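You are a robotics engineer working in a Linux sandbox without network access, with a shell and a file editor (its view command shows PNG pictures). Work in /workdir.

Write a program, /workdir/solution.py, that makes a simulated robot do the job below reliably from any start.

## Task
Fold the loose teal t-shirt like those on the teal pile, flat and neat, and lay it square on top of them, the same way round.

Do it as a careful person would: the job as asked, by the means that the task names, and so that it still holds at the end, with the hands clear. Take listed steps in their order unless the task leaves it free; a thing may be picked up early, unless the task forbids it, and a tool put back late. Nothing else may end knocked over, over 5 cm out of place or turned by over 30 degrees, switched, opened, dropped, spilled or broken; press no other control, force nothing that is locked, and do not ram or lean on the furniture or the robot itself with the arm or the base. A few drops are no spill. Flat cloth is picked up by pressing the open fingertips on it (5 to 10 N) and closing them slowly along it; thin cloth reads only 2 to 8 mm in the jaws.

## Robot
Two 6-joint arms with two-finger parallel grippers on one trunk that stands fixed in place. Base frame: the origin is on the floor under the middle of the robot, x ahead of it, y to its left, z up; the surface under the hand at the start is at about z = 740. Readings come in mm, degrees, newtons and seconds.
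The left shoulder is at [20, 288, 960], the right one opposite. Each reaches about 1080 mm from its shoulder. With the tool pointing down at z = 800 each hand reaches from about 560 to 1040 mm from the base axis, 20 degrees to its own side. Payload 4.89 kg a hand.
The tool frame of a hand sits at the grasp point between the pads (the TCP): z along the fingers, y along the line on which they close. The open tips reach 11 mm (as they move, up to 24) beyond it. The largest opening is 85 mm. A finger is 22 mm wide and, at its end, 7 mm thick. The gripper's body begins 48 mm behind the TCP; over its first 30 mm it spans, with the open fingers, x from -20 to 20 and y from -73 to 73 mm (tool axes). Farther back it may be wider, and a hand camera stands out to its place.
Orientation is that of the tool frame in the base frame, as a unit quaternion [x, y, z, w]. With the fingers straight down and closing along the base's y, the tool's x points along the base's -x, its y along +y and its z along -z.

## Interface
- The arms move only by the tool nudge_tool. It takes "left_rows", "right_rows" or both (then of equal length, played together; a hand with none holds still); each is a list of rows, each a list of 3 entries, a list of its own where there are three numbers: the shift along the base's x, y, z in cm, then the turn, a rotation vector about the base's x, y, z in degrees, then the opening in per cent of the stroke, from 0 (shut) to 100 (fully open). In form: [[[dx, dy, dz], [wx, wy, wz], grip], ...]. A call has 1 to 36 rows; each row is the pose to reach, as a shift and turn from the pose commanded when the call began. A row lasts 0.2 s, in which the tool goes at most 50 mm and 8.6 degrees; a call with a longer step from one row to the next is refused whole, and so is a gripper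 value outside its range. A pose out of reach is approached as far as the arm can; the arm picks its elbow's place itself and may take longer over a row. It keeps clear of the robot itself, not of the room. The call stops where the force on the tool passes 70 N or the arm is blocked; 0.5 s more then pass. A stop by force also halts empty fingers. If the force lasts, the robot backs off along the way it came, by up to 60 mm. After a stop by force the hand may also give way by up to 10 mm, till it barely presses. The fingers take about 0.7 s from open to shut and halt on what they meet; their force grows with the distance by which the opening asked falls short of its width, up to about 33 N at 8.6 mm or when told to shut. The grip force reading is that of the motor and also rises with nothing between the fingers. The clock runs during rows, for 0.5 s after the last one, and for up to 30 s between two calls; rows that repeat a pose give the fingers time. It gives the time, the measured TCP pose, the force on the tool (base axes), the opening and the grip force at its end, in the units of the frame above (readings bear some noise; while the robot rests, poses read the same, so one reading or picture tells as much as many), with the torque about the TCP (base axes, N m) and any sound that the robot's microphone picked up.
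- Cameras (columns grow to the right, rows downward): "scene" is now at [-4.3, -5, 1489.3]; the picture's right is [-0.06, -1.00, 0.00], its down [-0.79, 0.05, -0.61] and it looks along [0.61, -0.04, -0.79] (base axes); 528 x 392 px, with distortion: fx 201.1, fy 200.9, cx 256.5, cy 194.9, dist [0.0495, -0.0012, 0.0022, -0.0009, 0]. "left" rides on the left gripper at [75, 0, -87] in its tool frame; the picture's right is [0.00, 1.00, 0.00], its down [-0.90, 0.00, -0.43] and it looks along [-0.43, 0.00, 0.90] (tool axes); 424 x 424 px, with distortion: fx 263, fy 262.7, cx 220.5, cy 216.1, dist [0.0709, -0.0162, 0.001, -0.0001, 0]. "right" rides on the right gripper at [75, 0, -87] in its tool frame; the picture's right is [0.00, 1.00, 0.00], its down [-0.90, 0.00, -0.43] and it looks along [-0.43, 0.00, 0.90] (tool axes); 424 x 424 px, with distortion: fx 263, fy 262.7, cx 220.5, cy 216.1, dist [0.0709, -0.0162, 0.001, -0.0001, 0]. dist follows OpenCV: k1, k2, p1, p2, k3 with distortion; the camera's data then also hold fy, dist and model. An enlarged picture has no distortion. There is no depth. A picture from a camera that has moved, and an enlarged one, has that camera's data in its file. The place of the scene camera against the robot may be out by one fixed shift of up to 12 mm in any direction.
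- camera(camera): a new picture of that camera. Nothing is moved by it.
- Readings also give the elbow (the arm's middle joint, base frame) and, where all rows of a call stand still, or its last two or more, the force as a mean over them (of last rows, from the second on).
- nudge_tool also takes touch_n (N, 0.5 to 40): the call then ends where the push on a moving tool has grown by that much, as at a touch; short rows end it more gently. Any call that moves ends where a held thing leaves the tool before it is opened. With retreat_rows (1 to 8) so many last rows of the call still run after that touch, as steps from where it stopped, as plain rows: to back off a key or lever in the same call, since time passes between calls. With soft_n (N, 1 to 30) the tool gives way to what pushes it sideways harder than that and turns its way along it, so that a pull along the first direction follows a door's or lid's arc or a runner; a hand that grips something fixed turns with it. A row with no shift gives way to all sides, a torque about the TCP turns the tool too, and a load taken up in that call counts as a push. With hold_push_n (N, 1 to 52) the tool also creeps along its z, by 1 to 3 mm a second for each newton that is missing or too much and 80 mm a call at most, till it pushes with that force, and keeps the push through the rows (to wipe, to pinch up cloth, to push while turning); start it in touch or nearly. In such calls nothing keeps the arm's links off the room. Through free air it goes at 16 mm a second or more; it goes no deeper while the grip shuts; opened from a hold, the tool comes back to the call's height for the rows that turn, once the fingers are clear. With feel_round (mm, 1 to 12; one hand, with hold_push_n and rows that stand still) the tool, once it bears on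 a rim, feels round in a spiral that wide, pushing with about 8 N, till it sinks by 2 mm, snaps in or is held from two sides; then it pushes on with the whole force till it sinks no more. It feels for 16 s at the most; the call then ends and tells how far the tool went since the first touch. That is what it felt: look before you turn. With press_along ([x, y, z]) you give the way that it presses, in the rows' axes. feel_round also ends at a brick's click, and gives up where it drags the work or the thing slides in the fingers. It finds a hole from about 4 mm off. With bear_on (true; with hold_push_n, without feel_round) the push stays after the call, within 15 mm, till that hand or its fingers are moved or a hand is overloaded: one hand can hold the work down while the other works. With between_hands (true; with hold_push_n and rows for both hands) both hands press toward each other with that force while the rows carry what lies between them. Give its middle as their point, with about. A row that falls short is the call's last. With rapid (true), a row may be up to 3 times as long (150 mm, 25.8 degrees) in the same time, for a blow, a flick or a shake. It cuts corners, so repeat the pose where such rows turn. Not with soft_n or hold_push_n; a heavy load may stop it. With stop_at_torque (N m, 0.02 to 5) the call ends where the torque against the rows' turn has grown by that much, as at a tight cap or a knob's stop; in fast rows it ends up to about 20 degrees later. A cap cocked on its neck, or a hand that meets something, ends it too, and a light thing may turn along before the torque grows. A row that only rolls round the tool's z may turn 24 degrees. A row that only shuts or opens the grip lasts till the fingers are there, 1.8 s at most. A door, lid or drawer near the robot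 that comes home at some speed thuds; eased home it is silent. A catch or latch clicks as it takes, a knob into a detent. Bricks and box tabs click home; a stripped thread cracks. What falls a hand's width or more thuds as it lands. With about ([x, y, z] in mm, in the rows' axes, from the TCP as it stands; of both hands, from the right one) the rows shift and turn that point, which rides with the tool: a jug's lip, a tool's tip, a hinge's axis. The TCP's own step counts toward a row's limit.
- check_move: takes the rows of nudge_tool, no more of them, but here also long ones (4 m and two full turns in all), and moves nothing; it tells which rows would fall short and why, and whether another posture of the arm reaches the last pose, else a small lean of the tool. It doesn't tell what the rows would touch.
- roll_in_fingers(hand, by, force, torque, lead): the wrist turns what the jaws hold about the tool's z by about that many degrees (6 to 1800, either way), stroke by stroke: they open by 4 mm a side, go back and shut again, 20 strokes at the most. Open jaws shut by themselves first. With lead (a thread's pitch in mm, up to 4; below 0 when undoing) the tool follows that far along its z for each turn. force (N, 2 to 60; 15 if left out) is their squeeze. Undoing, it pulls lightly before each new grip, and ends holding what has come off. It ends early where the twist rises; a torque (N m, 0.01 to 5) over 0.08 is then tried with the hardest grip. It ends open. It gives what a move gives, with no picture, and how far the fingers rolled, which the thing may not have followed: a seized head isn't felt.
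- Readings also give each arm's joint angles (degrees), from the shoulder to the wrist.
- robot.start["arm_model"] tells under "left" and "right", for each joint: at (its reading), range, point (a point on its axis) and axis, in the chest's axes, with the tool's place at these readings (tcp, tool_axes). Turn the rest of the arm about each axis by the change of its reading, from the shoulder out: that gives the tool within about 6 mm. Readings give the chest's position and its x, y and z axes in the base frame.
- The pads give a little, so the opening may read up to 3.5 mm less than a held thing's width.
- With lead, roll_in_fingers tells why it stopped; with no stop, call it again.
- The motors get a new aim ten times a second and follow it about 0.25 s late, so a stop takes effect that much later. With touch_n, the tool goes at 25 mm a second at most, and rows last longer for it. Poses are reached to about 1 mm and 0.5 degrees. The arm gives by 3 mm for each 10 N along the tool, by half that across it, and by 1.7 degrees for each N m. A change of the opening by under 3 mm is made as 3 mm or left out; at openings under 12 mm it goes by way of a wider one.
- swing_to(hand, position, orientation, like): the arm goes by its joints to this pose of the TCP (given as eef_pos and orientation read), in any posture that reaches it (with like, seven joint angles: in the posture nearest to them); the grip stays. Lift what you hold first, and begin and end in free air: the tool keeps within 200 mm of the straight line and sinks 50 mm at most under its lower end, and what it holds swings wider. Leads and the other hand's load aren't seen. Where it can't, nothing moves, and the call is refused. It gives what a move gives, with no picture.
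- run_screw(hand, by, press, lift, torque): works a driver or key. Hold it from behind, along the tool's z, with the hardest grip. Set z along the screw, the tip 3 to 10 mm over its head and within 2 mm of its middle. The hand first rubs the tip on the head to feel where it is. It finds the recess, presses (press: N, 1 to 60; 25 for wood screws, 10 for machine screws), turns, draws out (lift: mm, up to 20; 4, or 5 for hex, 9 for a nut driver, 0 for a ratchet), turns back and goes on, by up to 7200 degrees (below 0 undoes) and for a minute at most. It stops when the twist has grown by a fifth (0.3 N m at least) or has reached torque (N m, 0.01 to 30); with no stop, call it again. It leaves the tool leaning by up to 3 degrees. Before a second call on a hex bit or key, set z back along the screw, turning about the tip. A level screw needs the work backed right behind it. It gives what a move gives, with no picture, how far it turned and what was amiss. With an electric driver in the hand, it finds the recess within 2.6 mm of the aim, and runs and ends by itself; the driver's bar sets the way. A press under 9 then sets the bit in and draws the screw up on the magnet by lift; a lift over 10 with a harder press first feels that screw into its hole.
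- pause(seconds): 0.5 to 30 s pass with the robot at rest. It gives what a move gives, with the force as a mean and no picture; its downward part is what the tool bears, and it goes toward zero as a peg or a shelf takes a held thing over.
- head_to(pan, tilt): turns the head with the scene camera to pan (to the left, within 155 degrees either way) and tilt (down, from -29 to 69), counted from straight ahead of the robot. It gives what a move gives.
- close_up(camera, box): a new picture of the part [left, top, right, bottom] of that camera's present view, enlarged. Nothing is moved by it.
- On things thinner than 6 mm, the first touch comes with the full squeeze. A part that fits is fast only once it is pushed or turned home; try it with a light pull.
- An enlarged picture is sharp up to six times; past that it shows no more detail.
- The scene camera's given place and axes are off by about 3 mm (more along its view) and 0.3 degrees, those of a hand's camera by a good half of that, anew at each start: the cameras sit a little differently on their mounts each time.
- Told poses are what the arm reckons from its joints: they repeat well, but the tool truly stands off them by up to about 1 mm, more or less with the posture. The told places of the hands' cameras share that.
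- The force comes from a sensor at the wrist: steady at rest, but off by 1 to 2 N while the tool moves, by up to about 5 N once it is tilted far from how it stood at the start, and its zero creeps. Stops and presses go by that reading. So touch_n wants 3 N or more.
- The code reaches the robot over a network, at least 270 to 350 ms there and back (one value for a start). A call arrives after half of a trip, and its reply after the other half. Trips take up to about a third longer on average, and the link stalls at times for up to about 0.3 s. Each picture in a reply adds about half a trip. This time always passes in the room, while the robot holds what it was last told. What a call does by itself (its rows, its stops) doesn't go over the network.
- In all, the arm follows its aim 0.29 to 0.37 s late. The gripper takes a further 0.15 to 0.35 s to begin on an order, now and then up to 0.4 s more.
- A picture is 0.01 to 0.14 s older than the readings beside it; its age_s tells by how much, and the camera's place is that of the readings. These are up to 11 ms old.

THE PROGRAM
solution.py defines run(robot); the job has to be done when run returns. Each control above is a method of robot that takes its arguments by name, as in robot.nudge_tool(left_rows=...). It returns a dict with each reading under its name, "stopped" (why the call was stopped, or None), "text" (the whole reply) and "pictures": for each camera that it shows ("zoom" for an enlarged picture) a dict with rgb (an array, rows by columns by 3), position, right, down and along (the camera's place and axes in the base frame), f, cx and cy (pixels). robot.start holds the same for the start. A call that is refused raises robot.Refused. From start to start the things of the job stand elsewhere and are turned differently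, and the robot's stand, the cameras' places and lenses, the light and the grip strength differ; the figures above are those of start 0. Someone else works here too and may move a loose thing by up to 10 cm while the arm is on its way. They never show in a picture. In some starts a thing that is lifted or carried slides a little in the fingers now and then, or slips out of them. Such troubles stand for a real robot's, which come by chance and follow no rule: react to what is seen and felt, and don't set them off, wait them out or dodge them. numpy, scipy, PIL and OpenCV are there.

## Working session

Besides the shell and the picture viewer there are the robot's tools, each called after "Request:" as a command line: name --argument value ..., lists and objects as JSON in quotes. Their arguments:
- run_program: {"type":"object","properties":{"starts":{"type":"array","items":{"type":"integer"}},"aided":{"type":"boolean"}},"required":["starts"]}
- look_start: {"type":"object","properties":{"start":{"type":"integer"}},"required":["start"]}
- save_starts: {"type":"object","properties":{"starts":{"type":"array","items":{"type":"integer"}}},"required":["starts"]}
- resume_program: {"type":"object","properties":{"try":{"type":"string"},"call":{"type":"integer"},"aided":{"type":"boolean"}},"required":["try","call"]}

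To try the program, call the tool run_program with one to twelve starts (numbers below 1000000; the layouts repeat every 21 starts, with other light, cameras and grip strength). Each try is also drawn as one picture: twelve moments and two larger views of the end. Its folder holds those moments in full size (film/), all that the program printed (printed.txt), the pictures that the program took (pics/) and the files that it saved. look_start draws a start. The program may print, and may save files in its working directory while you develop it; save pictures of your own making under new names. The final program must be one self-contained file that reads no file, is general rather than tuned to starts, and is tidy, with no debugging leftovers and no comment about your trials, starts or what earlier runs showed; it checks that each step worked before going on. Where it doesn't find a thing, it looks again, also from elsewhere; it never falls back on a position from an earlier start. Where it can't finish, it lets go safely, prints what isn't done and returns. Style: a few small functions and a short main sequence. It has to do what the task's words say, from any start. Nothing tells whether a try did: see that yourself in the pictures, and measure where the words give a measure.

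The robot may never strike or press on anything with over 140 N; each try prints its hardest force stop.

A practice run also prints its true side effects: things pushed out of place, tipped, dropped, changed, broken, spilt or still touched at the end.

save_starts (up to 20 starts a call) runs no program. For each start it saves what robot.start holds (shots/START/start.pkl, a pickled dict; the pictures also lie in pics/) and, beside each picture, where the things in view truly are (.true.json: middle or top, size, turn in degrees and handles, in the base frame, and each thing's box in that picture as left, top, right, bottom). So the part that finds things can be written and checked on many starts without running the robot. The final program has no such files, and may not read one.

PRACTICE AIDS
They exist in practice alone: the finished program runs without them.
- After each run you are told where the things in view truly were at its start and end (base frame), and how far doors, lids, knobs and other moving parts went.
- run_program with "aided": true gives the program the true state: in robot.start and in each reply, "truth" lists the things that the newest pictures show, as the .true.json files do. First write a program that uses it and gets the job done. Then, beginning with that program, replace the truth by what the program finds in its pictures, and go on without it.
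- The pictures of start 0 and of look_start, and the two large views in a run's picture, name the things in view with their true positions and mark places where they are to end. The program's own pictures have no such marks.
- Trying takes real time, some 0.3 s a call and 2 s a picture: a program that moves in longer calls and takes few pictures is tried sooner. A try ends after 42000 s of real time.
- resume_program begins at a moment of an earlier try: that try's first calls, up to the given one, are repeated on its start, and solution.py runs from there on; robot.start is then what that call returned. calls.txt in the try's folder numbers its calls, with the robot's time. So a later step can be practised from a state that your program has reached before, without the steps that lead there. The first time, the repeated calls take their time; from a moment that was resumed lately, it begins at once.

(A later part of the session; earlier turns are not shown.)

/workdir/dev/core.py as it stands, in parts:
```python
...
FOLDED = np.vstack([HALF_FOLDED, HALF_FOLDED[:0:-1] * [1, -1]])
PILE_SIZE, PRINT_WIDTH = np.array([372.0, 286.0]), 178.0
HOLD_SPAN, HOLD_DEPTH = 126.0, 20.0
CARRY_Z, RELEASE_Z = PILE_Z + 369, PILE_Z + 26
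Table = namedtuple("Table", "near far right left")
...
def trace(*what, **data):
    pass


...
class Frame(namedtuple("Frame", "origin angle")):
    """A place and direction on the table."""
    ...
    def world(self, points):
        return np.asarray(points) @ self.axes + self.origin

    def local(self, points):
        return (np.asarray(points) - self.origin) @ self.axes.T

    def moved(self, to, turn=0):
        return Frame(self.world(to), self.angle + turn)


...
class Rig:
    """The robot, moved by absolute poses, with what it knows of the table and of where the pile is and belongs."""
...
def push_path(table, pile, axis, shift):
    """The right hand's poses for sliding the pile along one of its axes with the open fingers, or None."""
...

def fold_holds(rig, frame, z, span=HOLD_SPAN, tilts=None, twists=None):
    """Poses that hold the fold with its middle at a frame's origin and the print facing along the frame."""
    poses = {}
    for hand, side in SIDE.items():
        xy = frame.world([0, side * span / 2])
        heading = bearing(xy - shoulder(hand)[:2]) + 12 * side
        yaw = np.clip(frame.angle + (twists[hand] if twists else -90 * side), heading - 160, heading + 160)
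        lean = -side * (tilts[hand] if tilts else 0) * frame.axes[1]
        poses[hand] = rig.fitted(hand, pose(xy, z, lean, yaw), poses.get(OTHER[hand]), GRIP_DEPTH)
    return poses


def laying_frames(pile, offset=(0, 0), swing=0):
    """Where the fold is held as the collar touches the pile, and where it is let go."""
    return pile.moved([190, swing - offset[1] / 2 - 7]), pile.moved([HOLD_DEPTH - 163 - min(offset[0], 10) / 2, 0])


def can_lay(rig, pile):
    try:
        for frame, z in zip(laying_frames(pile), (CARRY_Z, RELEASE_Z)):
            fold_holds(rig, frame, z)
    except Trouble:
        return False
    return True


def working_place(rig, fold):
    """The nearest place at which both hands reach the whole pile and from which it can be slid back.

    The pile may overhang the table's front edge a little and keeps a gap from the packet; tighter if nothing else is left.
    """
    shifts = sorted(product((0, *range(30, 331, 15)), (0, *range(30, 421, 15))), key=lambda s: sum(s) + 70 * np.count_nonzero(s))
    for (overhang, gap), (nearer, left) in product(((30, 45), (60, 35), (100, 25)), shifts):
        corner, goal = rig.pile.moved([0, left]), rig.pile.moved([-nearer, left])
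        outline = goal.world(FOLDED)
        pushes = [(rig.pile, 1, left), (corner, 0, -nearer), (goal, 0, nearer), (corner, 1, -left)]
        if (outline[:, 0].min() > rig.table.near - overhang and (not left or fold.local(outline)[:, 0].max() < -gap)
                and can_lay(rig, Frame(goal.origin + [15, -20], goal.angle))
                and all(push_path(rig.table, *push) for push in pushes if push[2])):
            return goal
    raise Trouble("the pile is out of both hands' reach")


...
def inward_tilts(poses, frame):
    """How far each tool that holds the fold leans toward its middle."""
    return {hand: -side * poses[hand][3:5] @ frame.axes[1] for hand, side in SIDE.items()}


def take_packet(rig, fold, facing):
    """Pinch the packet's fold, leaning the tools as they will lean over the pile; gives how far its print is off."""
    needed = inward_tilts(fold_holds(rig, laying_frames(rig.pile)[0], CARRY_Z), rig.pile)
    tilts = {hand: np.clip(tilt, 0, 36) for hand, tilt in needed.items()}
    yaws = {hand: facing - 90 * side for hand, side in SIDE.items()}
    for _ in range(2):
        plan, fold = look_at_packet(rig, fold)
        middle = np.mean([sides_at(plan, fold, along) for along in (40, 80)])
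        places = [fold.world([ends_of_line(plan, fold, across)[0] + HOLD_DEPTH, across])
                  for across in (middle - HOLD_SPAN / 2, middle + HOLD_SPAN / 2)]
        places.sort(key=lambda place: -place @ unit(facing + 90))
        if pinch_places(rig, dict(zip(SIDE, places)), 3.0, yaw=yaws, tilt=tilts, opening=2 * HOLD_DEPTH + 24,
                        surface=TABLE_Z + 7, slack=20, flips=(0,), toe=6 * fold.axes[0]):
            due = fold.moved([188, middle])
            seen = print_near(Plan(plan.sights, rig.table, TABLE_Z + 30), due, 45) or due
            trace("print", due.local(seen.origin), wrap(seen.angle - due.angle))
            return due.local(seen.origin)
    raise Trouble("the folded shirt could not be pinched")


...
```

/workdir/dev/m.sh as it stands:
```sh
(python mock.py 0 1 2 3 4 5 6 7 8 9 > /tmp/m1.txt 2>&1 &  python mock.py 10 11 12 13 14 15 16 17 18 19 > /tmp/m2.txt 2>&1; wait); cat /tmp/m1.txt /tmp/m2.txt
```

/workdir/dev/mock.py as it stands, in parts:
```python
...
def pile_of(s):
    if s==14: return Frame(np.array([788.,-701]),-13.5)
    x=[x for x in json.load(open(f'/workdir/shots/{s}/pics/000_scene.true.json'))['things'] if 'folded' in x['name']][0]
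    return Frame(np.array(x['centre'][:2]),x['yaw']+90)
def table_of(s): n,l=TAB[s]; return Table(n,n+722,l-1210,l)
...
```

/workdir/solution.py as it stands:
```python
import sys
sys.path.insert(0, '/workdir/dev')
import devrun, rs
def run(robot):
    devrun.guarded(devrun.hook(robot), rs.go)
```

```bash
cd /workdir/dev && sed -n 1,200p mock.py | cut -c1-220; for s in 1034 2025 2045 2048; do grep -h "half\|pile\|table" /tmp/mc/$s/log.txt | cut -c1-150 | tail -4; done
```

```text
"""kinematic mock with crude synthetic pictures; the scene is chosen by the calling function"""
import inspect as insp, sys, os, pickle, json, numpy as np, cv2
import core, devrun
from core import *
TAB={0:(185,450),1:(380,270),2:(280,565),3:(290,520),4:(232,462),5:(236,472),6:(195,515),7:(228,420),8:(470,475),9:(485,360),10:(335,305),11:(183,382),12:(232,412),13:(425,522),14:(432,225),15:(230,530),16:(432,503),17:(
def pile_of(s):
    if s==14: return Frame(np.array([788.,-701]),-13.5)
    x=[x for x in json.load(open(f'/workdir/shots/{s}/pics/000_scene.true.json'))['things'] if 'folded' in x['name']][0]
    return Frame(np.array(x['centre'][:2]),x['yaw']+90)
def table_of(s): n,l=TAB[s]; return Table(n,n+722,l-1210,l)
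def why(h,P,table):
    reached,middles,radii=arm_shape(h,P); x,y,z=np.moveaxis(middles,-1,0); out=[]
    over=(x+radii>table.near)&(radii>22)&(radii<60)
    if not reached.all(): out.append('reach'+str(P[~reached][0].round().astype(int).tolist()))
    g=least_gap(middles[:,:12],radii[:12],middles[:,32:],radii[32:]).min()
    if g<=25: out.append(f'self{g:.0f}')
    if (over&(z-radii<TABLE_Z+18)).any(): out.append('table')
    toy=over&(y+radii>table.left+110)&(z-radii<np.where(x>table.near+380,1060,810))
    if toy.any(): out.append(f'toy y{(y+radii)[toy].max()-table.left:.0f} x{x[toy].max()-table.near:.0f} z{(z-radii)[toy].min():.0f}')
    if (y-radii<table.right+7).any(): out.append(f'wall{(y-radii).min()-table.right:.0f}')
    if (x+radii>table.far-10).any(): out.append(f'far{table.far-(x+radii).max():.0f}')
    if ((np.hypot(x+30,y)<radii+110)|((x-radii<205)&(z-radii<790))).any(): out.append('body')
    return '('+','.join(out)+')'
class Mock:
    class Refused(Exception): pass
    def __init__(m,s,face):
        m.start=pickle.load(open(f'/workdir/shots/{s}/start.pkl','rb')); m.r={k:v for k,v in m.start.items() if k!='pictures'}
        m.pile=pile_of(s); m.face=face; m.hem=('left','right')[face]; m.r['stopped']=None; m.gap=(999,''); m.table=table_of(s); m.bad=set(); m.strip=m.stacked=False; m.n=0; m.slip=eval(os.environ.get('SLIP','(0,0)')); m.
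        t=json.load(open(f'/workdir/shots/{s}/pics/000_scene.true.json'))['things'][0]; m.centre=np.array(t['centre'][:2]); m.h1=np.array(t['own_corners'][0][:2])
        m.heap=np.array(json.load(open(f'/workdir/shots/{s}/pics/000_scene.true.json'))['things'][0]['corners'])[:,:2]
    def head_to(m,**k): m.r['clock']+=2; return dict(m.r)
    def pause(m,seconds): m.r['clock']+=seconds+.8; return dict(m.r)
    def nudge_tool(m,**k):
        for h in SIDE:
            rows=k.get(h+'_rows')
            if not rows: continue
            assert len(rows)<=36
            P=np.array([[0,0,0]]+[r[0] for r in rows])*10; R=Rotation.from_rotvec([[0,0,0]]+[r[1] for r in rows],degrees=True)
            f=3 if k.get('rapid') else 1
            assert np.linalg.norm(np.diff(P,axis=0),axis=1).max()<=50*f and np.degrees((R[1:]*R[:-1].inv()).magnitude()).max()<=8.6*f,'row too long'
            if k.get('touch_n')==3.5: P*=.5
            m.r[h+'_eef_pos']=list(m.r[h+'_eef_pos']+P[-1]); m.r[h+'_orientation']=list((R[-1]*Rotation.from_quat(m.r[h+'_orientation'])).as_quat())
            m.r[h+'_gripper_width']=round(max(4.2,rows[-1][2]*.85),1); n=len(rows)
        m.r['clock']+=n*.2+.9
        st={f.function:f.frame.f_locals for f in insp.stack(0)}; who=[f for f in st if f not in('nudge_tool','call','play','send','feel','<genexpr>','move','look','pinch','pinch_places','shut','let_go')][0]
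        B={h:np.array([r.get(h,st['send']['self'].poses[h]) for r in st['send']['rows']]) for h in SIDE}
        g=least_gap(*arm_shape('left',B['left'])[1:],*arm_shape('right',B['right'])[1:]).min(); m.gap=min(m.gap,(round(g),who))
        for h in SIDE:
            if h+'_rows' in k and not allowed(h,B[h],m.table._replace(far=m.table.far+5,right=m.table.right-5)).all(): m.bad.add(h[0]+':'+who+why(h,B[h],m.table))
        m.strip|=who=='turn_over'
        m.strip&=who!='take_lowest'
        m.stacked=(m.stacked or who=='check_stack') and who!='take_lowest'
        m.n+=1; m.r['stopped']=None
        if m.n==m.slip[0]:
            if m.slip[1] not in st['send']['self'].holding: raise SystemError('nothing held')
            m.r[m.slip[1]+'_gripper_width']=.3; m.r['stopped']=f'({m.slip[1]} hand): the held thing left the tool'; print('slip in',who,end=' ')
        if who=='slide_pile' and 'move' in st and st['move']['speed']==110:
            L=st['slide_pile']; m.pile=Frame(m.pile.origin+L['shift']*m.pile.axes[L['axis']],m.pile.angle); print('push',L['axis'],round(L['shift']),end=' ')
        return dict(m.r)
    def camera(m,camera):
        m.r['clock']+=.7
        p=dict(m.start['pictures'][camera])
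        if camera!='scene':
            R=Rotation.from_quat(m.r[camera+'_orientation']); p['position']=m.r[camera+'_eef_pos']+R.apply([75,0,-87])
            p['right'],p['down'],p['along']=R.apply([[0,1,0],[-.902,0,-.432],[-.432,0,.902]])
        else:
            a=np.radians(36); p['right'],p['down'],p['along']=np.array([[0,-1,0],[-np.sin(a),0,-np.cos(a)],[np.cos(a),0,-np.sin(a)]])
        im=np.zeros_like(p['rgb']); im[:]=(120,88,60)
        def poly(P,z=None,c=(35,75,80)):
            P=np.array(P,float)
            if z is not None: P=np.c_[P,np.full(len(P),z)]
            P=np.vstack([np.linspace(a,b,30) for a,b in zip(P,np.roll(P,-1,0))]); P=P[(P-p['position'])@p['along']>30]
            if len(P)>2: cv2.fillPoly(im,[np.int32(np.stack(project(p,P),-1))],c)
        def packet(fr,z):
            poly(fr.world(FOLDED),z); poly(fr.world(box(-85,30,185)),z,(220,215,190)); poly(fr.world(box(-50,20,150)),z,(200,100,40))
        packet(m.pile,PILE_Z)
        if m.stacked: packet(m.pile,PILE_Z+8); poly(m.pile.world(box(-85,30,182)),STACK_Z,(220,215,190)); poly(m.pile.world(box(-50,20,150)),STACK_Z,(200,100,40))
        st={f.function:f.frame.f_locals for f in insp.stack()}
        pos={h:np.array(m.r[h+'_eef_pos']) for h in SIDE}
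        if 'take_lowest' in st:
            t=pos[st['take_lowest']['holder']]
            for a in range(0,180,20):
                u=np.r_[unit(a),0]*70; poly([t,t+u-[0,0,600],t-[0,0,700],t-u-[0,0,600]])
        elif 'hem_hand_of' in st:
            a,b=pos[m.hem],pos[OTHER[m.hem]]
            poly([a+(b-a)*f-[0,0,d] for f,d in [(0,0),(.3,190),(.33,400),(.75,320),(.9,190),(1,0)]])
        elif 'take_shoulder' in st:
            L=st['take_shoulder']; sd=L['side']; c=np.array([L['x']-15,L['y']-190*sd]); f=Frame(Frame(c,138*sd).world(-CUFF*[1,-sd]),138*sd); poly(f.world(OUTLINE),744)
        elif 'take_hem' in st:
            L=st['take_hem']; poly(L['frame'].moved([5,4]).world(L['outline']),745)
        elif 'look_at_shirt' in st and m.strip:
            poly(st['look_at_shirt']['frame'].world(np.clip(OUTLINE,[0,-131],[999,131])),745)
        elif 'look_at_shirt' in st:
            f=st['look_at_shirt']['frame']; far=np.sign(f.axes[1,0])
            poly(f.world(np.c_[OUTLINE[:,0],far*np.maximum(OUTLINE[:,1],-128)]),745)
            if m.face: poly(f.world(box(150,220,150)),745,(200,100,40))
            m.face^=camera=='right'
        elif 'look_at_packet' in st: poly(st['look_at_packet']['fold'].world(box(0,345,270)),750)
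        elif 'look_at_pile' in st or 'check_stack' in st or 'pile_has_moved' in st or m.stacked: pass
        else:
            poly(m.centre+np.array([unit(a)*105 for a in range(0,360,20)]),748); u=m.h1-m.centre; poly([m.h1,m.centre+u[::-1]*[.4,-.4],m.centre-u[::-1]*[.4,-.4]],748)
        p['rgb']=im
        return {'pictures':{camera:p}}
    def extra(m,st,poly,packet): return False
if __name__=='__main__':
    for k in ('HOLD_SPAN','HOLD_DEPTH','ARCH'):
        if k in os.environ: setattr(core,k,eval(os.environ[k]))
    for s in (map(int,sys.argv[1:]) if sys.argv[1:] else range(20)):
        for face in eval(os.environ.get('FACES','[0]')):
            os.environ.get('V') and __import__('variants').use(s); out=f'/tmp/mock/{s}_{face}'; os.makedirs(out,exist_ok=True); m=Mock(s,face)
            spy=devrun.hook(m,out,quiet=True); print(s,face,end=' '); devrun.guarded(spy,core.run); print(round(spy.clock),m.gap,*[b for b in m.bad if '()' not in b])
[3 3s 0] pile Frame([ 789. -702.],-15.2) Frame([ 786. -701.],-15.3) 0.88
[44 103s 1] half Frame([ 555. -146.],-86.5) 301.50 0
[50 123s 2] pile Frame([ 789. -702.],-15.1) Frame([ 786. -701.],-15.1) 0.88
[3 2s 0] pile Frame([ 649. -531.],-7.8) Frame([ 646. -530.],-7.9) 0.90
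[44 102s 2] half Frame([485.  73.],266.3) 359.56 0
[50 123s 2] pile Frame([ 649. -531.],-8.2) Frame([ 646. -531.],-8.0) 0.90
[3 2s 0] pile Frame([ 629. -544.],-7.6) Frame([ 627. -544.],-8.0) 0.90
[44 102s 1] half Frame([466.  68.],268.7) 360.71 0
[50 124s 1] pile Frame([ 629. -544.],-7.9) Frame([ 626. -544.],-8.0) 0.90
[3 2s 0] pile Frame([ 812. -508.],9.0) Frame([ 809. -508.],8.9) 0.89
[44 102s 1] half Frame([661.  87.],266.0) 359.77 0
[50 123s 1] pile Frame([ 812. -508.],8.8) Frame([ 809. -508.],8.9) 0.90
```

```bash
cd /workdir/dev && cat > t22.py <<'E'
from core import *
import core
C=[(Table(425,1147,-978,232),Frame(np.array([786.,-701]),-15.1),Frame(np.array([555.,-146]),93.5)),
(Table(259,981,-714,496),Frame(np.array([646.,-531]),-8),Frame(np.array([485.,73]),86.3)),
(Table(243,965,-730,480),Frame(np.array([626.,-544]),-8),Frame(np.array([466.,68]),88.7)),
(Table(488,1210,-702,508),Frame(np.array([809.,-508]),8.9),Frame(np.array([661.,87]),86))]
for tab,pile,fold in C:
  for span in (126,146):
    core.fold_holds.__defaults__=(span,None,None)
    rig=Rig.__new__(Rig); rig.table=tab; rig.pile=pile; print(tab,span)
    for nearer in (0,*range(30,200,15)):
        row=''
        for left in (0,*range(30,421,15)):
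            corner,goal=pile.moved([0,left]),pile.moved([-nearer,left]); outline=goal.world(FOLDED)
            pushes=[(pile,1,left),(corner,0,-nearer),(goal,0,nearer),(corner,1,-left)]
            c='.'
            if not can_lay(rig,Frame(goal.origin+[15,-20],goal.angle)): c='l'
            elif not outline[:,0].min()>tab.near-100: c='o'
            elif left and not fold.local(outline)[:,0].max()<-25: c='g'
            else:
                bad=[i for i,p in enumerate(pushes) if p[2] and not push_path(tab,*p)]
                if bad: c=str(bad[0])
            row+=c
        print('%4d'%nearer,row)
E
python t22.py
```

```text
Table(near=425, far=1147, right=-978, left=232) 126
   0 llllllllllllllllllllllllllll
  30 llllllllllllllllllllllllllll
  45 llllllllllllllllllllllllllll
  60 llllllllllllllllllllllllllll
  75 llllllllllllllllllllllllllll
  90 llllllllllllllllllllllllllll
 105 llllllllllllllllllllllllllll
 120 llllllllllllllllllllllllllll
 135 llllllllllllllllllllllllllll
 150 llllllllllllllllllllllllllll
 165 llllllllllllllllllllllllllll
 180 llllllllllllllllllllllllllll
 195 llllllllllllllllllllllllllll
Table(near=425, far=1147, right=-978, left=232) 146
   0 llllllllllllllllllllllllllll
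  30 llllllllllllllllllllllllllll
  45 llllllllllllllllllllllllllll
  60 llllllllllllllllllllllllllll
  75 llllllllllllllllllllllllllll
  90 llllllllllllllllllllllllllll
 105 llllllllllllllllllllllllllll
 120 llllllllllllllllllllllllllll
 135 llllllllllllllllllllllllllll
 150 llllllllllllllllllllllllllll
 165 llllllllllllllllllllllllllll
 180 llllllllllllllllllllllllllll
 195 llllllllllllllllllllllllllll
Table(near=259, far=981, right=-714, left=496) 126
   0 lllllllllllllllll0000000000g
  30 llllllllllllll0000000000000g
  45 lllllllllllll00000000000000g
  60 llllllllllll000000000000000g
  75 llllllllll00000000000000000g
  90 lllllllll000000000000000000g
 105 llllllll0000000000000000000g
 120 lllllll00000000000000000000g
 135 llllll000000000000000000000g
 150 lllll0000000000000000000000g
 165 llll00000000000000000000000g
 180 lll00000000000000000000000gg
 195 ll000000000000000000000000gg
Table(near=259, far=981, right=-714, left=496) 146
   0 lllllllllllllllll0000000000g
  30 llllllllllllll0000000000000g
  45 llllllllllll000000000000000g
  60 lllllllllll0000000000000000g
  75 llllllllll00000000000000000g
  90 lllllllll000000000000000000g
 105 lllllll00000000000000000000g
 120 llllll000000000000000000000g
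 135 lllll0000000000000000000000g
 150 llll00000000000000000000000g
 165 lll000000000000000000000000g
 180 ll000000000000000000000000gg
 195 l0000000000000000000000000gg
Table(near=243, far=965, right=-730, left=480) 126
   0 lllllllllllllllll00000000000
  30 llllllllllllll00000000000000
  45 llllllllllll0000000000000000
  60 lllllllllll00000000000000000
  75 llllllllll00000000000000000g
  90 lllllllll000000000000000000g
 105 llllllll0000000000000000000g
 120 lllllll00000000000000000000g
 135 llllll000000000000000000000g
 150 llll00000000000000000000000g
 165 lll000000000000000000000000g
 180 ll0000000000000000000000000g
 195 ll0000000000000000000000000g
Table(near=243, far=965, right=-730, left=480) 146
   0 llllllllllllllll000000000000
  30 lllllllllllll000000000000000
  45 llllllllllll0000000000000000
  60 lllllllllll00000000000000000
  75 lllllllll000000000000000000g
  90 llllllll0000000000000000000g
 105 lllllll00000000000000000000g
 120 llllll000000000000000000000g
 135 lllll0000000000000000000000g
 150 llll00000000000000000000000g
 165 lll000000000000000000000000g
 180 ll0000000000000000000000000g
 195 l00000000000000000000000000g
Table(near=488, far=1210, right=-702, left=508) 126
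   0 llllllllllllllllll00000000gg
  30 llllllllllllllll00000000000g
  45 lllllllllllllll000000000000g
  60 llllllllllllll0000000000000g
  75 lllllllllllll00000000000000g
  90 llllllllllll0000000000000000
 105 lllllllllll00000000000000000
 120 lllllllllll00000000000000000
 135 llllllllll000000000000000000
 150 lllllllll0000000000000000000
 165 llllllll00000000000000000ooo
 180 llllllll00000000000ooooooooo
 195 lllllll00000oooooooooooooooo
Table(near=488, far=1210, right=-702, left=508) 146
   0 llllllllllllllllll00000000gg
  30 llllllllllllllll00000000000g
  45 llllllllllllll0000000000000g
  60 lllllllllllll00000000000000g
  75 lllllllllllll00000000000000g
  90 llllllllllll0000000000000000
 105 lllllllllll00000000000000000
 120 llllllllll000000000000000000
 135 lllllllll0000000000000000000
 150 llllllll00000000000000000000
 165 llllllll00000000000000000ooo
 180 lllllll000000000000ooooooooo
 195 llllll000000oooooooooooooooo
```

```bash
cd /workdir/dev && cat > e12.py <<'E'
s=open('core.py').read()
def sub(a,b):
    global s
    assert s.count(a)==1,(a,s.count(a)); s=s.replace(a,b)
sub("HOLD_SPAN, HOLD_DEPTH = 126.0, 20.0","NARROW_HOLD, WIDE_HOLD, HOLD_DEPTH = 126.0, 146.0, 20.0")
sub("def fold_holds(rig, frame, z, span=HOLD_SPAN, tilts=None, twists=None):","def fold_holds(rig, frame, z, span, tilts=None, twists=None):")
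sub('''def can_lay(rig, pile):
    try:
        for frame, z in zip(laying_frames(pile), (CARRY_Z, RELEASE_Z)):
            fold_holds(rig, frame, z)
''','''def can_lay(rig, pile, span, spare):
    """Whether both hands, a span apart, reach the whole pile with some length to spare."""
    further = Frame(pile.origin + [0.75 * spare, -spare], pile.angle)
    try:
        for frame, z in zip(laying_frames(further), (CARRY_Z, RELEASE_Z)):
            fold_holds(rig, frame, z, span)
''')
sub('''                and can_lay(rig, Frame(goal.origin + [15, -20], goal.angle))
                and all(push_path''','''                and can_lay(rig, goal, WIDE_HOLD, 20) and all(push_path''')
sub('''    needed = inward_tilts(fold_holds(rig, laying_frames(rig.pile)[0], CARRY_Z), rig.pile)
''','''    # A narrow hold keeps the side flaps shut while the packet hangs, but asks more reach of the left arm.
    span = NARROW_HOLD if can_lay(rig, rig.pile, NARROW_HOLD, 6) else WIDE_HOLD
    trace("hold", span)
    needed = inward_tilts(fold_holds(rig, laying_frames(rig.pile)[0], CARRY_Z, span), rig.pile)
''')
sub("(middle - HOLD_SPAN / 2, middle + HOLD_SPAN / 2)","(middle - span / 2, middle + span / 2)")
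open('core.py','w').write(s)
E
python e12.py && rm -rf /tmp/mc && (timeout 560 python mc.py 1000 60 same > /tmp/mc1.txt 2>&1 & timeout 560 python mc.py 2000 60 near > /tmp/mc2.txt 2>&1; wait); cat /tmp/mc1.txt /tmp/mc2.txt; cat /tmp/mc/*/log.txt | grep "\] hold" | awk '{print $NF}' | sort | uniq -c
```

```text
done same 1000 60
2025 L 5 0 left table 259 496 pile [ 647. -529.] -8 (28, 'bring_pile_near') [['bring_pile_near', 'working_place']] Trouble the pile is out of both hands' reach
2045 L 5 0 left table 243 480 pile [ 627. -543.] -8 (28, 'bring_pile_near') [['bring_pile_near', 'working_place']] Trouble the pile is out of both hands' reach
2048 L 8 0 left table 488 508 pile [ 810. -507.] 9 (28, 'fold_in_half') [['bring_pile_near', 'working_place']] Trouble the pile is out of both hands' reach
done near 2000 60
    117 126.00
```

```bash
cd /workdir/dev && sed -i 's/for span in (126,146):/for span in (146,):/; s/    core.fold_holds.__defaults__=.*$//; s/can_lay(rig,Frame(goal.origin+\[15,-20\],goal.angle))/can_lay(rig,goal,span,20)/; s/(0,\*range(30,200,15))/range(180,331,15)/' t22.py && python t22.py; python - <<'E'
from mock import *
for s in range(20):
    t,p=table_of(s),pile_of(s); o=p.world(FOLDED)
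    print(s,t,p.origin,round(p.angle),'wall gap',round(o[:,1].min()-t.right),'far gap',round(t.far-o[:,0].max()),'front',round(o[:,0].min()-t.near))
E
grep -h "table (" ../runs/0{15,20}_start*/log.txt | cut -c1-100
```

```text
Table(near=425, far=1147, right=-978, left=232) 146
 180 llllllllllllllllllllllllllll
 195 llllllllllllllllllllllllllll
 210 llllllllllllllllllllllllllll
 225 llllllllllllllllllllllllllgg
 240 llllllllllllllllllllllllgggg
 255 llllllllllllllllllllllgggggg
 270 llllllllllllllllllllgggggggg
 285 lllllllllllllllllllggggggggg
 300 lllllllllllllllll.gggggggggg
 315 llllllllllllllll.ggggggggggg
 330 lllllllllllllloo.ggggggggggg
Table(near=259, far=981, right=-714, left=496) 146
 180 ll000000000000000000000000gg
 195 l0000000000000000000000000gg
 210 l0000000000000000000000000gg
 225 20000000000000000000000000gg
 240 20000000000000000000000000gg
 255 20000000000000000000000000gg
 270 20000000000000000000000000gg
 285 20000000000000000000000000gg
 300 ooo00000000000000000000000gg
 315 oooooooooo0000000000000000gg
 330 llooooooooooooooo000000000gg
Table(near=243, far=965, right=-730, left=480) 146
 180 ll0000000000000000000000000g
 195 l00000000000000000000000000g
 210 l0000000000000000000000000gg
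 225 20000000000000000000000000gg
 240 20000000000000000000000000gg
 255 20000000000000000000000000gg
 270 20000000000000000000000000gg
 285 20000000000000000000000000gg
 300 ooooo000000000000000000000gg
 315 lllllooooooo00000000000000gg
 330 llllllooooooooooooo000000ggg
Table(near=488, far=1210, right=-702, left=508) 146
 180 lllllll000000000000ooooooooo
 195 llllll000000oooooooooooooooo
 210 lllllloooooooooooooooooooooo
 225 lllllooooooooooooooooooooooo
 240 lllllooooooooooooooooooooooo
 255 lllloooooooooooooooooooooooo
 270 lllooooooooooooooooooooooooo
 285 lllooooooooooooooooooooooooo
 300 lloooooooooooooooooooooooooo
 315 lloooooooooooooooooooooooooo
 330 looooooooooooooooooooooooooo
0 Table(near=185, far=907, right=-760, left=450) [ 542. -496.] 18 wall gap 77 far gap 183 front 144
1 Table(near=380, far=1102, right=-940, left=270) [ 649. -605.] -9 wall gap 176 far gap 276 front 71
2 Table(near=280, far=1002, right=-645, left=565) [ 541. -251.] -4 wall gap 246 far gap 288 front 73
3 Table(near=290, far=1012, right=-690, left=520) [ 609. -361.] 19 wall gap 140 far gap 220 front 105
4 Table(near=232, far=954, right=-748, left=462) [ 515. -434.] 22 wall gap 119 far gap 252 front 65
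5 Table(near=236, far=958, right=-738, left=472) [ 581. -515.] -5 wall gap 73 far gap 203 front 155
6 Table(near=195, far=917, right=-695, left=515) [ 424. -448.] 7 wall gap 88 far gap 317 front 35
7 Table(near=228, far=950, right=-790, left=420) [ 520. -423.] -10 wall gap 206 far gap 252 front 92
8 Table(near=470, far=1192, right=-735, left=475) [ 749. -502.] 15 wall gap 53 far gap 262 front 70
9 Table(near=485, far=1207, right=-850, left=360) [ 811. -473.] -5 wall gap 227 far gap 222 front 136
10 Table(near=335, far=1057, right=-905, left=305) [ 658. -656.] 8 wall gap 87 far gap 223 front 127
11 Table(near=183, far=905, right=-828, left=382) [ 561. -574.] 11 wall gap 84 far gap 165 front 176
12 Table(near=232, far=954, right=-798, left=412) [ 535. -456.] 2 wall gap 198 far gap 249 front 119
13 Table(near=425, far=1147, right=-688, left=522) [ 706. -382.] 10 wall gap 139 far gap 263 front 81
14 Table(near=432, far=1154, right=-985, left=225) [ 788. -701.] -14 wall gap 116 far gap 186 front 150
15 Table(near=230, far=952, right=-680, left=530) [ 600. -364.] -12 wall gap 151 far gap 173 front 166
16 Table(near=432, far=1154, right=-707, left=503) [ 706. -456.] 14 wall gap 74 far gap 268 front 67
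17 Table(near=280, far=1002, right=-1050, left=160) [ 531. -759.] 12 wall gap 119 far gap 292 front 47
18 Table(near=230, far=952, right=-598, left=612) [ 489. -365.] 6 wall gap 77 far gap 288 front 67
19 Table(near=280, far=1002, right=-637, left=573) [ 545. -379.] -3 wall gap 113 far gap 285 front 79
[0 0s 0] table (67.675766, Table(near=165, far=885, right=-750, left=470))
[0 0s 0] table (32.51082, Table(near=385, far=1115, right=-945, left=265))
[0 0s 0] table (86.69745, Table(near=290, far=1010, right=-640, left=570))
[0 0s 0] table (94.14479, Table(near=235, far=955, right=-730, left=480))
[0 0s 0] table (126.099945, Table(near=185, far=905, right=-705, left=515))
[0 0s 0] table (82.12372, Table(near=230, far=950, right=-800, left=410))
[0 0s 0] table (12.649551, Table(near=505, far=1225, right=-850, left=360))
[0 0s 0] table (66.08139, Table(near=325, far=1045, right=-885, left=315))
[0 0s 0] table (77.58017, Table(near=225, far=955, right=-800, left=420))
[0 0s 0] table (70.963, Table(near=435, far=1155, right=-705, left=505))
[0 0s 0] table (-1.3496399, Table(near=420, far=1140, right=-990, left=210))
[0 0s 0] table (-26.15458, Table(near=275, far=1005, right=-1030, left=160))
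[0 0s 0] table (-15.885437, Table(near=375, far=1105, right=-930, left=280))
[0 0s 0] table (113.759476, Table(near=285, far=1005, right=-690, left=520))
[0 0s 0] table (114.3858, Table(near=225, far=955, right=-745, left=475))
[0 0s 0] table (31.808151, Table(near=495, far=1215, right=-755, left=465))
[0 0s 0] table (50.325638, Table(near=330, far=1050, right=-890, left=320))
[0 0s 0] table (37.565125, Table(near=185, far=905, right=-845, left=365))
[0 0s 0] table (2.7664337, Table(near=425, far=1145, right=-985, left=225))
[0 0s 0] table (73.69487, Table(near=230, far=950, right=-680, left=530))
[0 0s 0] table (75.27942, Table(near=420, far=1150, right=-700, left=510))
[0 0s 0] table (-11.33223, Table(near=275, far=995, right=-1045, left=155))
[0 0s 0] table (111.76375, Table(near=230, far=960, right=-595, left=615))
[0 0s 0] table (116.9986, Table(near=275, far=1005, right=-640, left=580))
```

```bash
cd /workdir/dev && python - <<'E'
from mock import *
for s in (0,5,6,8,10,11,16,18):
    t,p=table_of(s),pile_of(s)
    ok=[d for d in range(0,70,2) if push_path(t._replace(right=t.right+d),p,1,120)]
    print(s,t.right,'table estimate may be off by',max(ok))
E
for s in 0 5 8 10 11 16 18 6; do echo -n "L$s: "; for d in ../runs/0*_start*; do n=${d##*start}; [ $((n%21)) = $s ] && [ -f $d/log.txt ] && grep -h "table (" $d/log.txt | head -1 | grep -o "right=-[0-9]*" | tr '\n' ' '; done; echo; done; grep -h "\] push" ../runs/0{13,14,15,20}_start*/log.txt -c | tr '\n' ' '; for d in ../runs/0{15,20}_start*; do echo -n "L$((${d##*start}%21)):"; grep -h "\] push" $d/log.txt | awk '{printf " %s/%d",$5,$6}'; echo; done
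```

```text
0 -760 table estimate may be off by 56
5 -738 table estimate may be off by 18
6 -695 table estimate may be off by 42
8 -735 table estimate may be off by 26
10 -905 table estimate may be off by 42
11 -828 table estimate may be off by 46
16 -707 table estimate may be off by 44
18 -598 table estimate may be off by 28
L0: right=-760 right=-730 right=-745 right=-760 right=-760 right=-740 right=-750 right=-755 right=-740 right=-735 right=-755 right=-750 
L5: right=-750 right=-750 right=-745 
L8: right=-725 right=-735 right=-735 right=-725 right=-740 right=-750 right=-740 right=-755 
L10: right=-875 right=-875 right=-885 right=-890 
L11: right=-840 right=-845 right=-835 right=-845 
L16: right=-690 right=-700 right=-700 
L18: right=-590 right=-590 right=-595 right=-610 right=-585 right=-590 right=-595 
L6: right=-705 right=-680 right=-690 right=-695 right=-710 right=-700 right=-690 right=-705 
0 4 0 2 2 2 0 0 2 0 2 0 0 4 0 0 0 4 2 2 2 0 0 0 0 4 0 0 0 3 8 2 0 2 5 3 4 0 2 2 2 2 4 2 2 0 0 0 L0:
L1: 1/255 0/-70 0/78 1/-257
L2:
L4:
L6:
L7: 1/30 1/-24 0/-27
L9: 1/195 0/-129 0/138 1/-191 1/195 0/-131 0/142 1/-208
L10: 1/255 1/-252
L12:
L13: 1/45 1/-45
L14: 1/315 0/-265 0/266 1/-321 0/-22
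L17: 1/225 1/-221 0/-25
L1: 1/195 0/-115 0/122 1/-197
L3:
L5: 1/150 1/-145
L8: 1/165 1/-163
L10: 1/255 1/-252
L11: 1/90 1/-86
L14: 1/330 0/-248 0/264 1/-325
L15: 1/30 1/-27
L16: 1/90 1/-90
L17:
L18:
L19:
```

```bash
cd /workdir/dev && FACES=[0,1] sh m.sh 2>&1 | uniq | cut -c1-160 | head -50; cp core.py core_v17.py; python build.py; cp ../solution.py final_v17.py; python -c "import ast;ast.parse(open('/workdir/solution.py').read())"; grep -n "open(\|trace\|pickle" ../solution.py
```

```text
0 0 162 (28, 'bring_pile_near') r:turn_over(body)
0 1 184 (21, 'turn_over') r:look_at_pile(body)
1 0 push 1 255 push 0 -75 push 0 75 push 1 -255 218 (24, 'fold_in_half')
1 1 push 1 255 push 0 -75 push 0 75 push 1 -255 241 (35, 'fold_in_half')
2 0 161 (36, 'fold_in_half') r:turn_over(body) l:lay_away(toy y117 x441 z986)
2 1 181 (28, 'fold_in_half') r:turn_over(body) l:look_at_shirt(body) r:lay_on_pile(body)
3 0 161 (26, 'fold_in_half') l:hang_by_side(body) l:look_at_shirt(body)
3 1 185 (26, 'turn_over') r:turn_over(body) r:lay_on_pile(body)
4 0 162 (27, 'turn_over') l:lay_away(toy y115 x432 z969) r:turn_over(body)
4 1 185 (27, 'bring_pile_near') l:hang_by_side(toy y110 x485 z1012) l:lay_away(toy y112 x485 z972) r:turn_over(body)
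5 0 push 1 150 push 1 -150 192 (25, 'fold_in_half') r:turn_over(body)
5 1 push 1 150 push 1 -150 215 (21, 'fold_in_half') l:fold_in_half(body)
6 0 162 (22, 'check_stack') r:turn_over(body) r:check_stack(body) r:look_at_pile(body)
6 1 184 (22, 'check_stack') r:check_stack(body) l:fold_in_half(body) r:look_at_pile(body)
7 0 162 (34, 'fold_in_half') r:turn_over(body) l:lay_away(toy y115 x428 z973)
7 1 184 (28, 'bring_pile_near')
8 0 push 1 165 push 1 -165 191 (27, 'fold_in_half')
8 1 push 1 165 push 1 -165 216 (23, 'turn_over')
9 0 push 1 150 push 0 -165 push 0 165 push 1 -150 218 (31, 'fold_in_half') r:turn_over(body) l:lay_away(toy y113 x441 z896)
9 1 push 1 150 push 0 -165 push 0 165 push 1 -150 239 (24, 'turn_over')
10 0 push 1 255 push 1 -255 192 (26, 'look_at_pile')
10 1 push 1 255 push 1 -255 216 (22, 'fold_in_half') l:turn_over(body)
11 0 push 1 90 push 1 -90 190 (25, 'fold_in_half') r:turn_over(body)
11 1 push 1 90 push 1 -90 213 (21, 'fold_in_half') l:fold_in_half(body)
12 0 165 (35, 'turn_over') l:lay_away(toy y114 x422 z994) r:turn_over(body)
12 1 185 (24, 'fold_in_half') l:lay_away(toy y117 x480 z967) l:hang_by_side(toy y114 x480 z1006) r:look_at_pile(body)
13 0 push 1 45 push 1 -45 190 (37, 'lay_on_pile')
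13 1 push 1 45 push 1 -45 213 (30, 'fold_in_half')
14 0 push 1 330 push 0 -254 push 0 255 push 1 -330 225 (26, 'turn_over')
14 1 push 1 270 push 0 -300 push 0 300 push 1 -270 246 (27, 'turn_over')
15 0 push 1 30 push 1 -30 187 (27, 'fold_in_half') l:lay_away(toy y111 x410 z1001) l:hang_by_side(body)
15 1 push 1 30 push 1 -30 209 (28, 'turn_over') r:turn_over(body)
16 0 push 1 90 push 1 -90 190 (29, 'fold_in_half')
16 1 push 1 90 push 1 -90 212 (23, 'turn_over')
17 0 push 1 225 push 1 -225 197 (23, 'take_tip') l:fold_in_half(body) r:look_at_shirt(body) l:turn_over(body)
17 1 push 1 225 push 1 -225 219 (23, 'take_tip') r:look_at_shirt(body) l:turn_over(body)
18 0 160 (29, 'fold_in_half')
18 1 183 (25, 'turn_over') r:turn_over(body) r:look_at_pile(body)
19 0 159 (31, 'fold_in_half')
19 1 183 (29, 'bring_pile_near') r:turn_over(body)
1281 lines, longest 136
```

Request:
run_program --starts '[336,337,338,340,341,343,345,348,349,350,353,356]' --aided false

```text
start 336: the program ran to its end; ended at 177 s after 61 calls; force stops 0; side effects: none; picture: runs/026_start336/film.png
truly, at the start (base frame, mm): loose teal t-shirt middle [519.0, -47.0, 781.0], its own corners (two of the hem, then the upper outer ends) [[406.0, 40.0, 742.0], [526.0, -30.0, 741.0], [412.0, -90.0, 743.0], [481.0, 50.0, 741.0]], the middle of its top edge [648.0, -103.0, 749.0], 13% lying open; folded teal t-shirt middle [542.0, -496.0, 769.0], turned -72.0 degrees; folded teal t-shirt middle [553.0, -489.0, 749.0], turned -75.0 degrees
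truly, at the end (base frame, mm): loose teal t-shirt middle [523.0, -499.0, 792.0], its own corners (two of the hem, then the upper outer ends) [[638.0, -463.0, 788.0], [646.0, -537.0, 791.0], [600.0, -553.0, 793.0], [626.0, -443.0, 794.0]], the middle of its top edge [699.0, -435.0, 781.0], 29% lying open; folded teal t-shirt middle [542.0, -496.0, 769.0], turned -72.0 degrees; grey key cover middle [465.0, 600.0, 747.0], turned 0.0 degrees

start 337: the program ran to its end; ended at 241 s after 80 calls; force stops 0; side effects: none; picture: runs/026_start337/film.png
truly, at the start (base frame, mm): loose teal t-shirt middle [648.0, -296.0, 781.0], its own corners (two of the hem, then the upper outer ends) [[511.0, -254.0, 742.0], [648.0, -277.0, 741.0], [563.0, -374.0, 743.0], [577.0, -218.0, 741.0]], the middle of its top edge [788.0, -303.0, 749.0], 13% lying open; folded teal t-shirt middle [649.0, -605.0, 769.0], turned -99.0 degrees; folded teal t-shirt middle [665.0, -605.0, 749.0], turned -101.0 degrees
truly, at the end (base frame, mm): loose teal t-shirt middle [633.0, -608.0, 792.0], its own corners (two of the hem, then the upper outer ends) [[774.0, -587.0, 788.0], [727.0, -676.0, 799.0], [710.0, -673.0, 789.0], [688.0, -629.0, 784.0]], the middle of its top edge [815.0, -634.0, 781.0], 28% lying open; white piano key middle [512.0, 450.0, 746.0], turned -89.0 degrees; white piano key middle [512.0, 500.0, 746.0], turned -90.0 degrees; folded teal t-shirt middle [645.0, -604.0, 769.0], turned -98.0 degrees; white piano key middle [512.0, 550.0, 746.0], turned -88.0 degrees

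start 338: the program ran to its end; ended at 192 s after 60 calls; force stops 0; side effects: none; picture: runs/026_start338/film.png
truly, at the start (base frame, mm): loose teal t-shirt middle [586.0, 104.0, 781.0], its own corners (two of the hem, then the upper outer ends) [[445.0, 125.0, 742.0], [583.0, 122.0, 741.0], [514.0, 14.0, 743.0], [505.0, 171.0, 741.0]], the middle of its top edge [726.0, 118.0, 749.0], 13% lying open; folded teal t-shirt middle [541.0, -251.0, 769.0], turned -94.0 degrees; folded teal t-shirt middle [558.0, -254.0, 749.0], turned -97.0 degrees
truly, at the end (base frame, mm): loose teal t-shirt middle [527.0, -251.0, 791.0], its own corners (two of the hem, then the upper outer ends) [[674.0, -224.0, 786.0], [642.0, -313.0, 789.0], [601.0, -302.0, 787.0], [634.0, -246.0, 802.0]], the middle of its top edge [709.0, -280.0, 781.0], 29% lying open; folded teal t-shirt middle [541.0, -251.0, 769.0], turned -94.0 degrees

start 340: the program ran to its end; ended at 186 s after 61 calls; force stops 0; side effects: none; picture: runs/026_start340/film.png
truly, at the start (base frame, mm): loose teal t-shirt middle [583.0, -109.0, 781.0], its own corners (two of the hem, then the upper outer ends) [[452.0, -52.0, 742.0], [585.0, -90.0, 741.0], [490.0, -177.0, 743.0], [522.0, -24.0, 741.0]], the middle of its top edge [722.0, -131.0, 749.0], 13% lying open; folded teal t-shirt middle [515.0, -434.0, 769.0], turned -68.0 degrees; folded teal t-shirt middle [525.0, -431.0, 749.0], turned -70.0 degrees
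truly, at the end (base frame, mm): loose teal t-shirt middle [497.0, -444.0, 792.0], its own corners (two of the hem, then the upper outer ends) [[595.0, -363.0, 797.0], [623.0, -457.0, 789.0], [598.0, -454.0, 786.0], [548.0, -422.0, 784.0]], the middle of its top edge [676.0, -386.0, 781.0], 29% lying open; folded teal t-shirt middle [515.0, -434.0, 769.0], turned -68.0 degrees

start 341: the program ran to its end; ended at 220 s after 71 calls; force stops 0; side effects: none; picture: runs/026_start341/film.png
truly, at the start (base frame, mm): loose teal t-shirt middle [550.0, -35.0, 781.0], its own corners (two of the hem, then the upper outer ends) [[412.0, 3.0, 742.0], [549.0, -16.0, 741.0], [467.0, -115.0, 743.0], [477.0, 41.0, 741.0]], the middle of its top edge [690.0, -38.0, 749.0], 13% lying open; folded teal t-shirt middle [581.0, -516.0, 769.0], turned -95.0 degrees; folded teal t-shirt middle [597.0, -519.0, 749.0], turned -98.0 degrees
truly, at the end (base frame, mm): loose teal t-shirt middle [553.0, -520.0, 793.0], its own corners (two of the hem, then the upper outer ends) [[667.0, -519.0, 809.0], [648.0, -573.0, 796.0], [635.0, -578.0, 800.0], [650.0, -552.0, 805.0]], the middle of its top edge [737.0, -524.0, 781.0], 27% lying open; folded teal t-shirt middle [571.0, -512.0, 769.0], turned -95.0 degrees

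start 343: the program ran to its end; ended at 183 s after 61 calls; force stops 0; side effects: none; picture: runs/026_start343/film.png
truly, at the start (base frame, mm): loose teal t-shirt middle [477.0, -75.0, 781.0], its own corners (two of the hem, then the upper outer ends) [[343.0, -26.0, 742.0], [478.0, -56.0, 741.0], [389.0, -149.0, 743.0], [411.0, 6.0, 741.0]], the middle of its top edge [617.0, -89.0, 749.0], 13% lying open; folded teal t-shirt middle [520.0, -423.0, 769.0], turned -100.0 degrees; folded teal t-shirt middle [535.0, -421.0, 749.0], turned -103.0 degrees
truly, at the end (base frame, mm): loose teal t-shirt middle [510.0, -419.0, 792.0], its own corners (two of the hem, then the upper outer ends) [[644.0, -426.0, 784.0], [607.0, -476.0, 797.0], [583.0, -506.0, 797.0], [618.0, -427.0, 798.0]], the middle of its top edge [685.0, -463.0, 781.0], 29% lying open; grey key cover middle [515.0, 550.0, 747.0], turned 0.0 degrees; folded teal t-shirt middle [520.0, -423.0, 769.0], turned -100.0 degrees

start 345: the program ran to its end; ended at 241 s after 81 calls; force stops 0; side effects: none; picture: runs/026_start345/film.png
truly, at the start (base frame, mm): loose teal t-shirt middle [703.0, -138.0, 781.0], its own corners (two of the hem, then the upper outer ends) [[596.0, -43.0, 742.0], [711.0, -121.0, 741.0], [593.0, -174.0, 743.0], [671.0, -38.0, 741.0]], the middle of its top edge [828.0, -203.0, 749.0], 13% lying open; folded teal t-shirt middle [811.0, -472.0, 769.0], turned -95.0 degrees; folded teal t-shirt middle [827.0, -475.0, 749.0], turned -97.0 degrees
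truly, at the end (base frame, mm): loose teal t-shirt middle [797.0, -477.0, 792.0], its own corners (two of the hem, then the upper outer ends) [[955.0, -435.0, 789.0], [924.0, -530.0, 787.0], [862.0, -546.0, 800.0], [867.0, -515.0, 805.0]], the middle of its top edge [969.0, -484.0, 784.0], 27% lying open; folded teal t-shirt middle [808.0, -471.0, 769.0], turned -95.0 degrees

start 348: the program ran to its end; ended at 936 s after 345 calls; force stops 0; side effects: none; picture: runs/026_start348/film.png
truly, at the start (base frame, mm): loose teal t-shirt middle [567.0, -162.0, 781.0], its own corners (two of the hem, then the upper outer ends) [[446.0, -86.0, 742.0], [571.0, -145.0, 741.0], [464.0, -216.0, 743.0], [519.0, -69.0, 741.0]], the middle of its top edge [700.0, -206.0, 749.0], 13% lying open; folded teal t-shirt middle [535.0, -456.0, 769.0], turned -88.0 degrees; folded teal t-shirt middle [552.0, -450.0, 749.0], turned -91.0 degrees
truly, at the end (base frame, mm): loose teal t-shirt middle [514.0, -453.0, 793.0], its own corners (two of the hem, then the upper outer ends) [[628.0, -447.0, 811.0], [623.0, -497.0, 801.0], [594.0, -537.0, 796.0], [605.0, -444.0, 802.0]], the middle of its top edge [693.0, -459.0, 781.0], 27% lying open; grey key cover middle [515.0, 550.0, 747.0], turned 0.0 degrees; folded teal t-shirt middle [535.0, -456.0, 769.0], turned -88.0 degrees
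Trouble: the shirt has a pleat
Trouble: the shirt would not lie flat
Trouble: the shirt did not open out
Trouble: the shirt did not open out

start 349: the program ran to its end; ended at 209 s after 70 calls; force stops 0; side effects: none; picture: runs/026_start349/film.png
truly, at the start (base frame, mm): loose teal t-shirt middle [747.0, -39.0, 781.0], its own corners (two of the hem, then the upper outer ends) [[607.0, -9.0, 742.0], [745.0, -21.0, 741.0], [669.0, -124.0, 743.0], [670.0, 33.0, 741.0]], the middle of its top edge [887.0, -34.0, 749.0], 13% lying open; folded teal t-shirt middle [706.0, -382.0, 769.0], turned -80.0 degrees; folded teal t-shirt middle [719.0, -366.0, 749.0], turned -83.0 degrees
truly, at the end (base frame, mm): loose teal t-shirt middle [679.0, -387.0, 792.0], its own corners (two of the hem, then the upper outer ends) [[823.0, -330.0, 784.0], [800.0, -402.0, 797.0], [774.0, -449.0, 790.0], [692.0, -372.0, 784.0]], the middle of its top edge [857.0, -361.0, 781.0], 27% lying open; folded teal t-shirt middle [700.0, -380.0, 769.0], turned -80.0 degrees

start 350: the program ran to its end; ended at 844 s after 292 calls; force stops 0; side effects: none; picture: runs/026_start350/film.png
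truly, at the start (base frame, mm): loose teal t-shirt middle [716.0, -364.0, 781.0], its own corners (two of the hem, then the upper outer ends) [[588.0, -303.0, 742.0], [719.0, -346.0, 741.0], [621.0, -429.0, 743.0], [658.0, -277.0, 741.0]], the middle of its top edge [854.0, -392.0, 749.0], 13% lying open
truly, at the end (base frame, mm): loose teal t-shirt middle [591.0, -45.0, 756.0], its own corners (two of the hem, then the upper outer ends) [[681.0, -154.0, 809.0], [661.0, -69.0, 777.0], [682.0, 33.0, 746.0], [546.0, -10.0, 752.0]], the middle of its top edge [577.0, 172.0, 742.0], 26% lying open; white piano key middle [562.0, 400.0, 746.0], turned -89.0 degrees; white piano key middle [562.0, 450.0, 746.0], turned -89.0 degrees; white piano key middle [562.0, 500.0, 746.0], turned -88.0 degrees; white piano key middle [562.0, 550.0, 746.0], turned -91.0 degrees
Trouble: a move was cut short (out of reach)
Trouble: the shirt sticks out over the pile
Trouble: the shirt did not open out
Trouble: the pile is out of both hands' reach
Not done: the shirt does not lie neatly folded on the pile.

start 353: the program ran to its end; ended at 960 s after 339 calls; force stops 0; side effects: none; picture: runs/026_start353/film.png
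truly, at the start (base frame, mm): loose teal t-shirt middle [602.0, -390.0, 781.0], its own corners (two of the hem, then the upper outer ends) [[476.0, -324.0, 742.0], [605.0, -372.0, 741.0], [504.0, -451.0, 743.0], [547.0, -301.0, 741.0]], the middle of its top edge [739.0, -424.0, 749.0], 13% lying open; folded teal t-shirt middle [532.0, -759.0, 769.0], turned -78.0 degrees; folded teal t-shirt middle [544.0, -746.0, 749.0], turned -80.0 degrees
truly, at the end (base frame, mm): loose teal t-shirt middle [500.0, -770.0, 795.0], its own corners (two of the hem, then the upper outer ends) [[602.0, -737.0, 786.0], [624.0, -741.0, 789.0], [579.0, -833.0, 789.0], [621.0, -801.0, 801.0]], the middle of its top edge [679.0, -734.0, 781.0], 26% lying open; white piano key middle [412.0, 400.0, 746.0], turned -89.0 degrees; white piano key middle [412.0, 350.0, 746.0], turned -89.0 degrees; white piano key middle [412.0, 450.0, 746.0], turned -88.0 degrees; white piano key middle [412.0, 500.0, 746.0], turned -91.0 degrees; grey key cover middle [565.0, 300.0, 747.0], turned 0.0 degrees; white piano key middle [412.0, 550.0, 746.0], turned -91.0 degrees; folded teal t-shirt middle [525.0, -757.0, 769.0], turned -77.0 degrees; red piano case middle [581.0, 532.0, 766.0], turned -90.0 degrees
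Trouble: the shirt has a pleat
Trouble: the shirt would not lie flat
Trouble: the shirt has a pleat
Not done: the shirt does not lie neatly folded on the pile.

start 356: the program ran to its end; ended at 184 s after 60 calls; force stops 0; side effects: none; picture: runs/026_start356/film.png
truly, at the start (base frame, mm): loose teal t-shirt middle [628.0, 133.0, 781.0], its own corners (two of the hem, then the upper outer ends) [[518.0, 224.0, 742.0], [635.0, 150.0, 741.0], [520.0, 93.0, 743.0], [593.0, 232.0, 741.0]], the middle of its top edge [755.0, 72.0, 749.0], 13% lying open; folded teal t-shirt middle [582.0, -285.0, 769.0], turned -85.0 degrees; folded teal t-shirt middle [597.0, -275.0, 749.0], turned -87.0 degrees
truly, at the end (base frame, mm): loose teal t-shirt middle [574.0, -279.0, 791.0], its own corners (two of the hem, then the upper outer ends) [[699.0, -221.0, 783.0], [683.0, -334.0, 798.0], [684.0, -321.0, 790.0], [679.0, -239.0, 794.0]], the middle of its top edge [764.0, -262.0, 781.0], 29% lying open; folded teal t-shirt middle [582.0, -285.0, 769.0], turned -85.0 degrees
```

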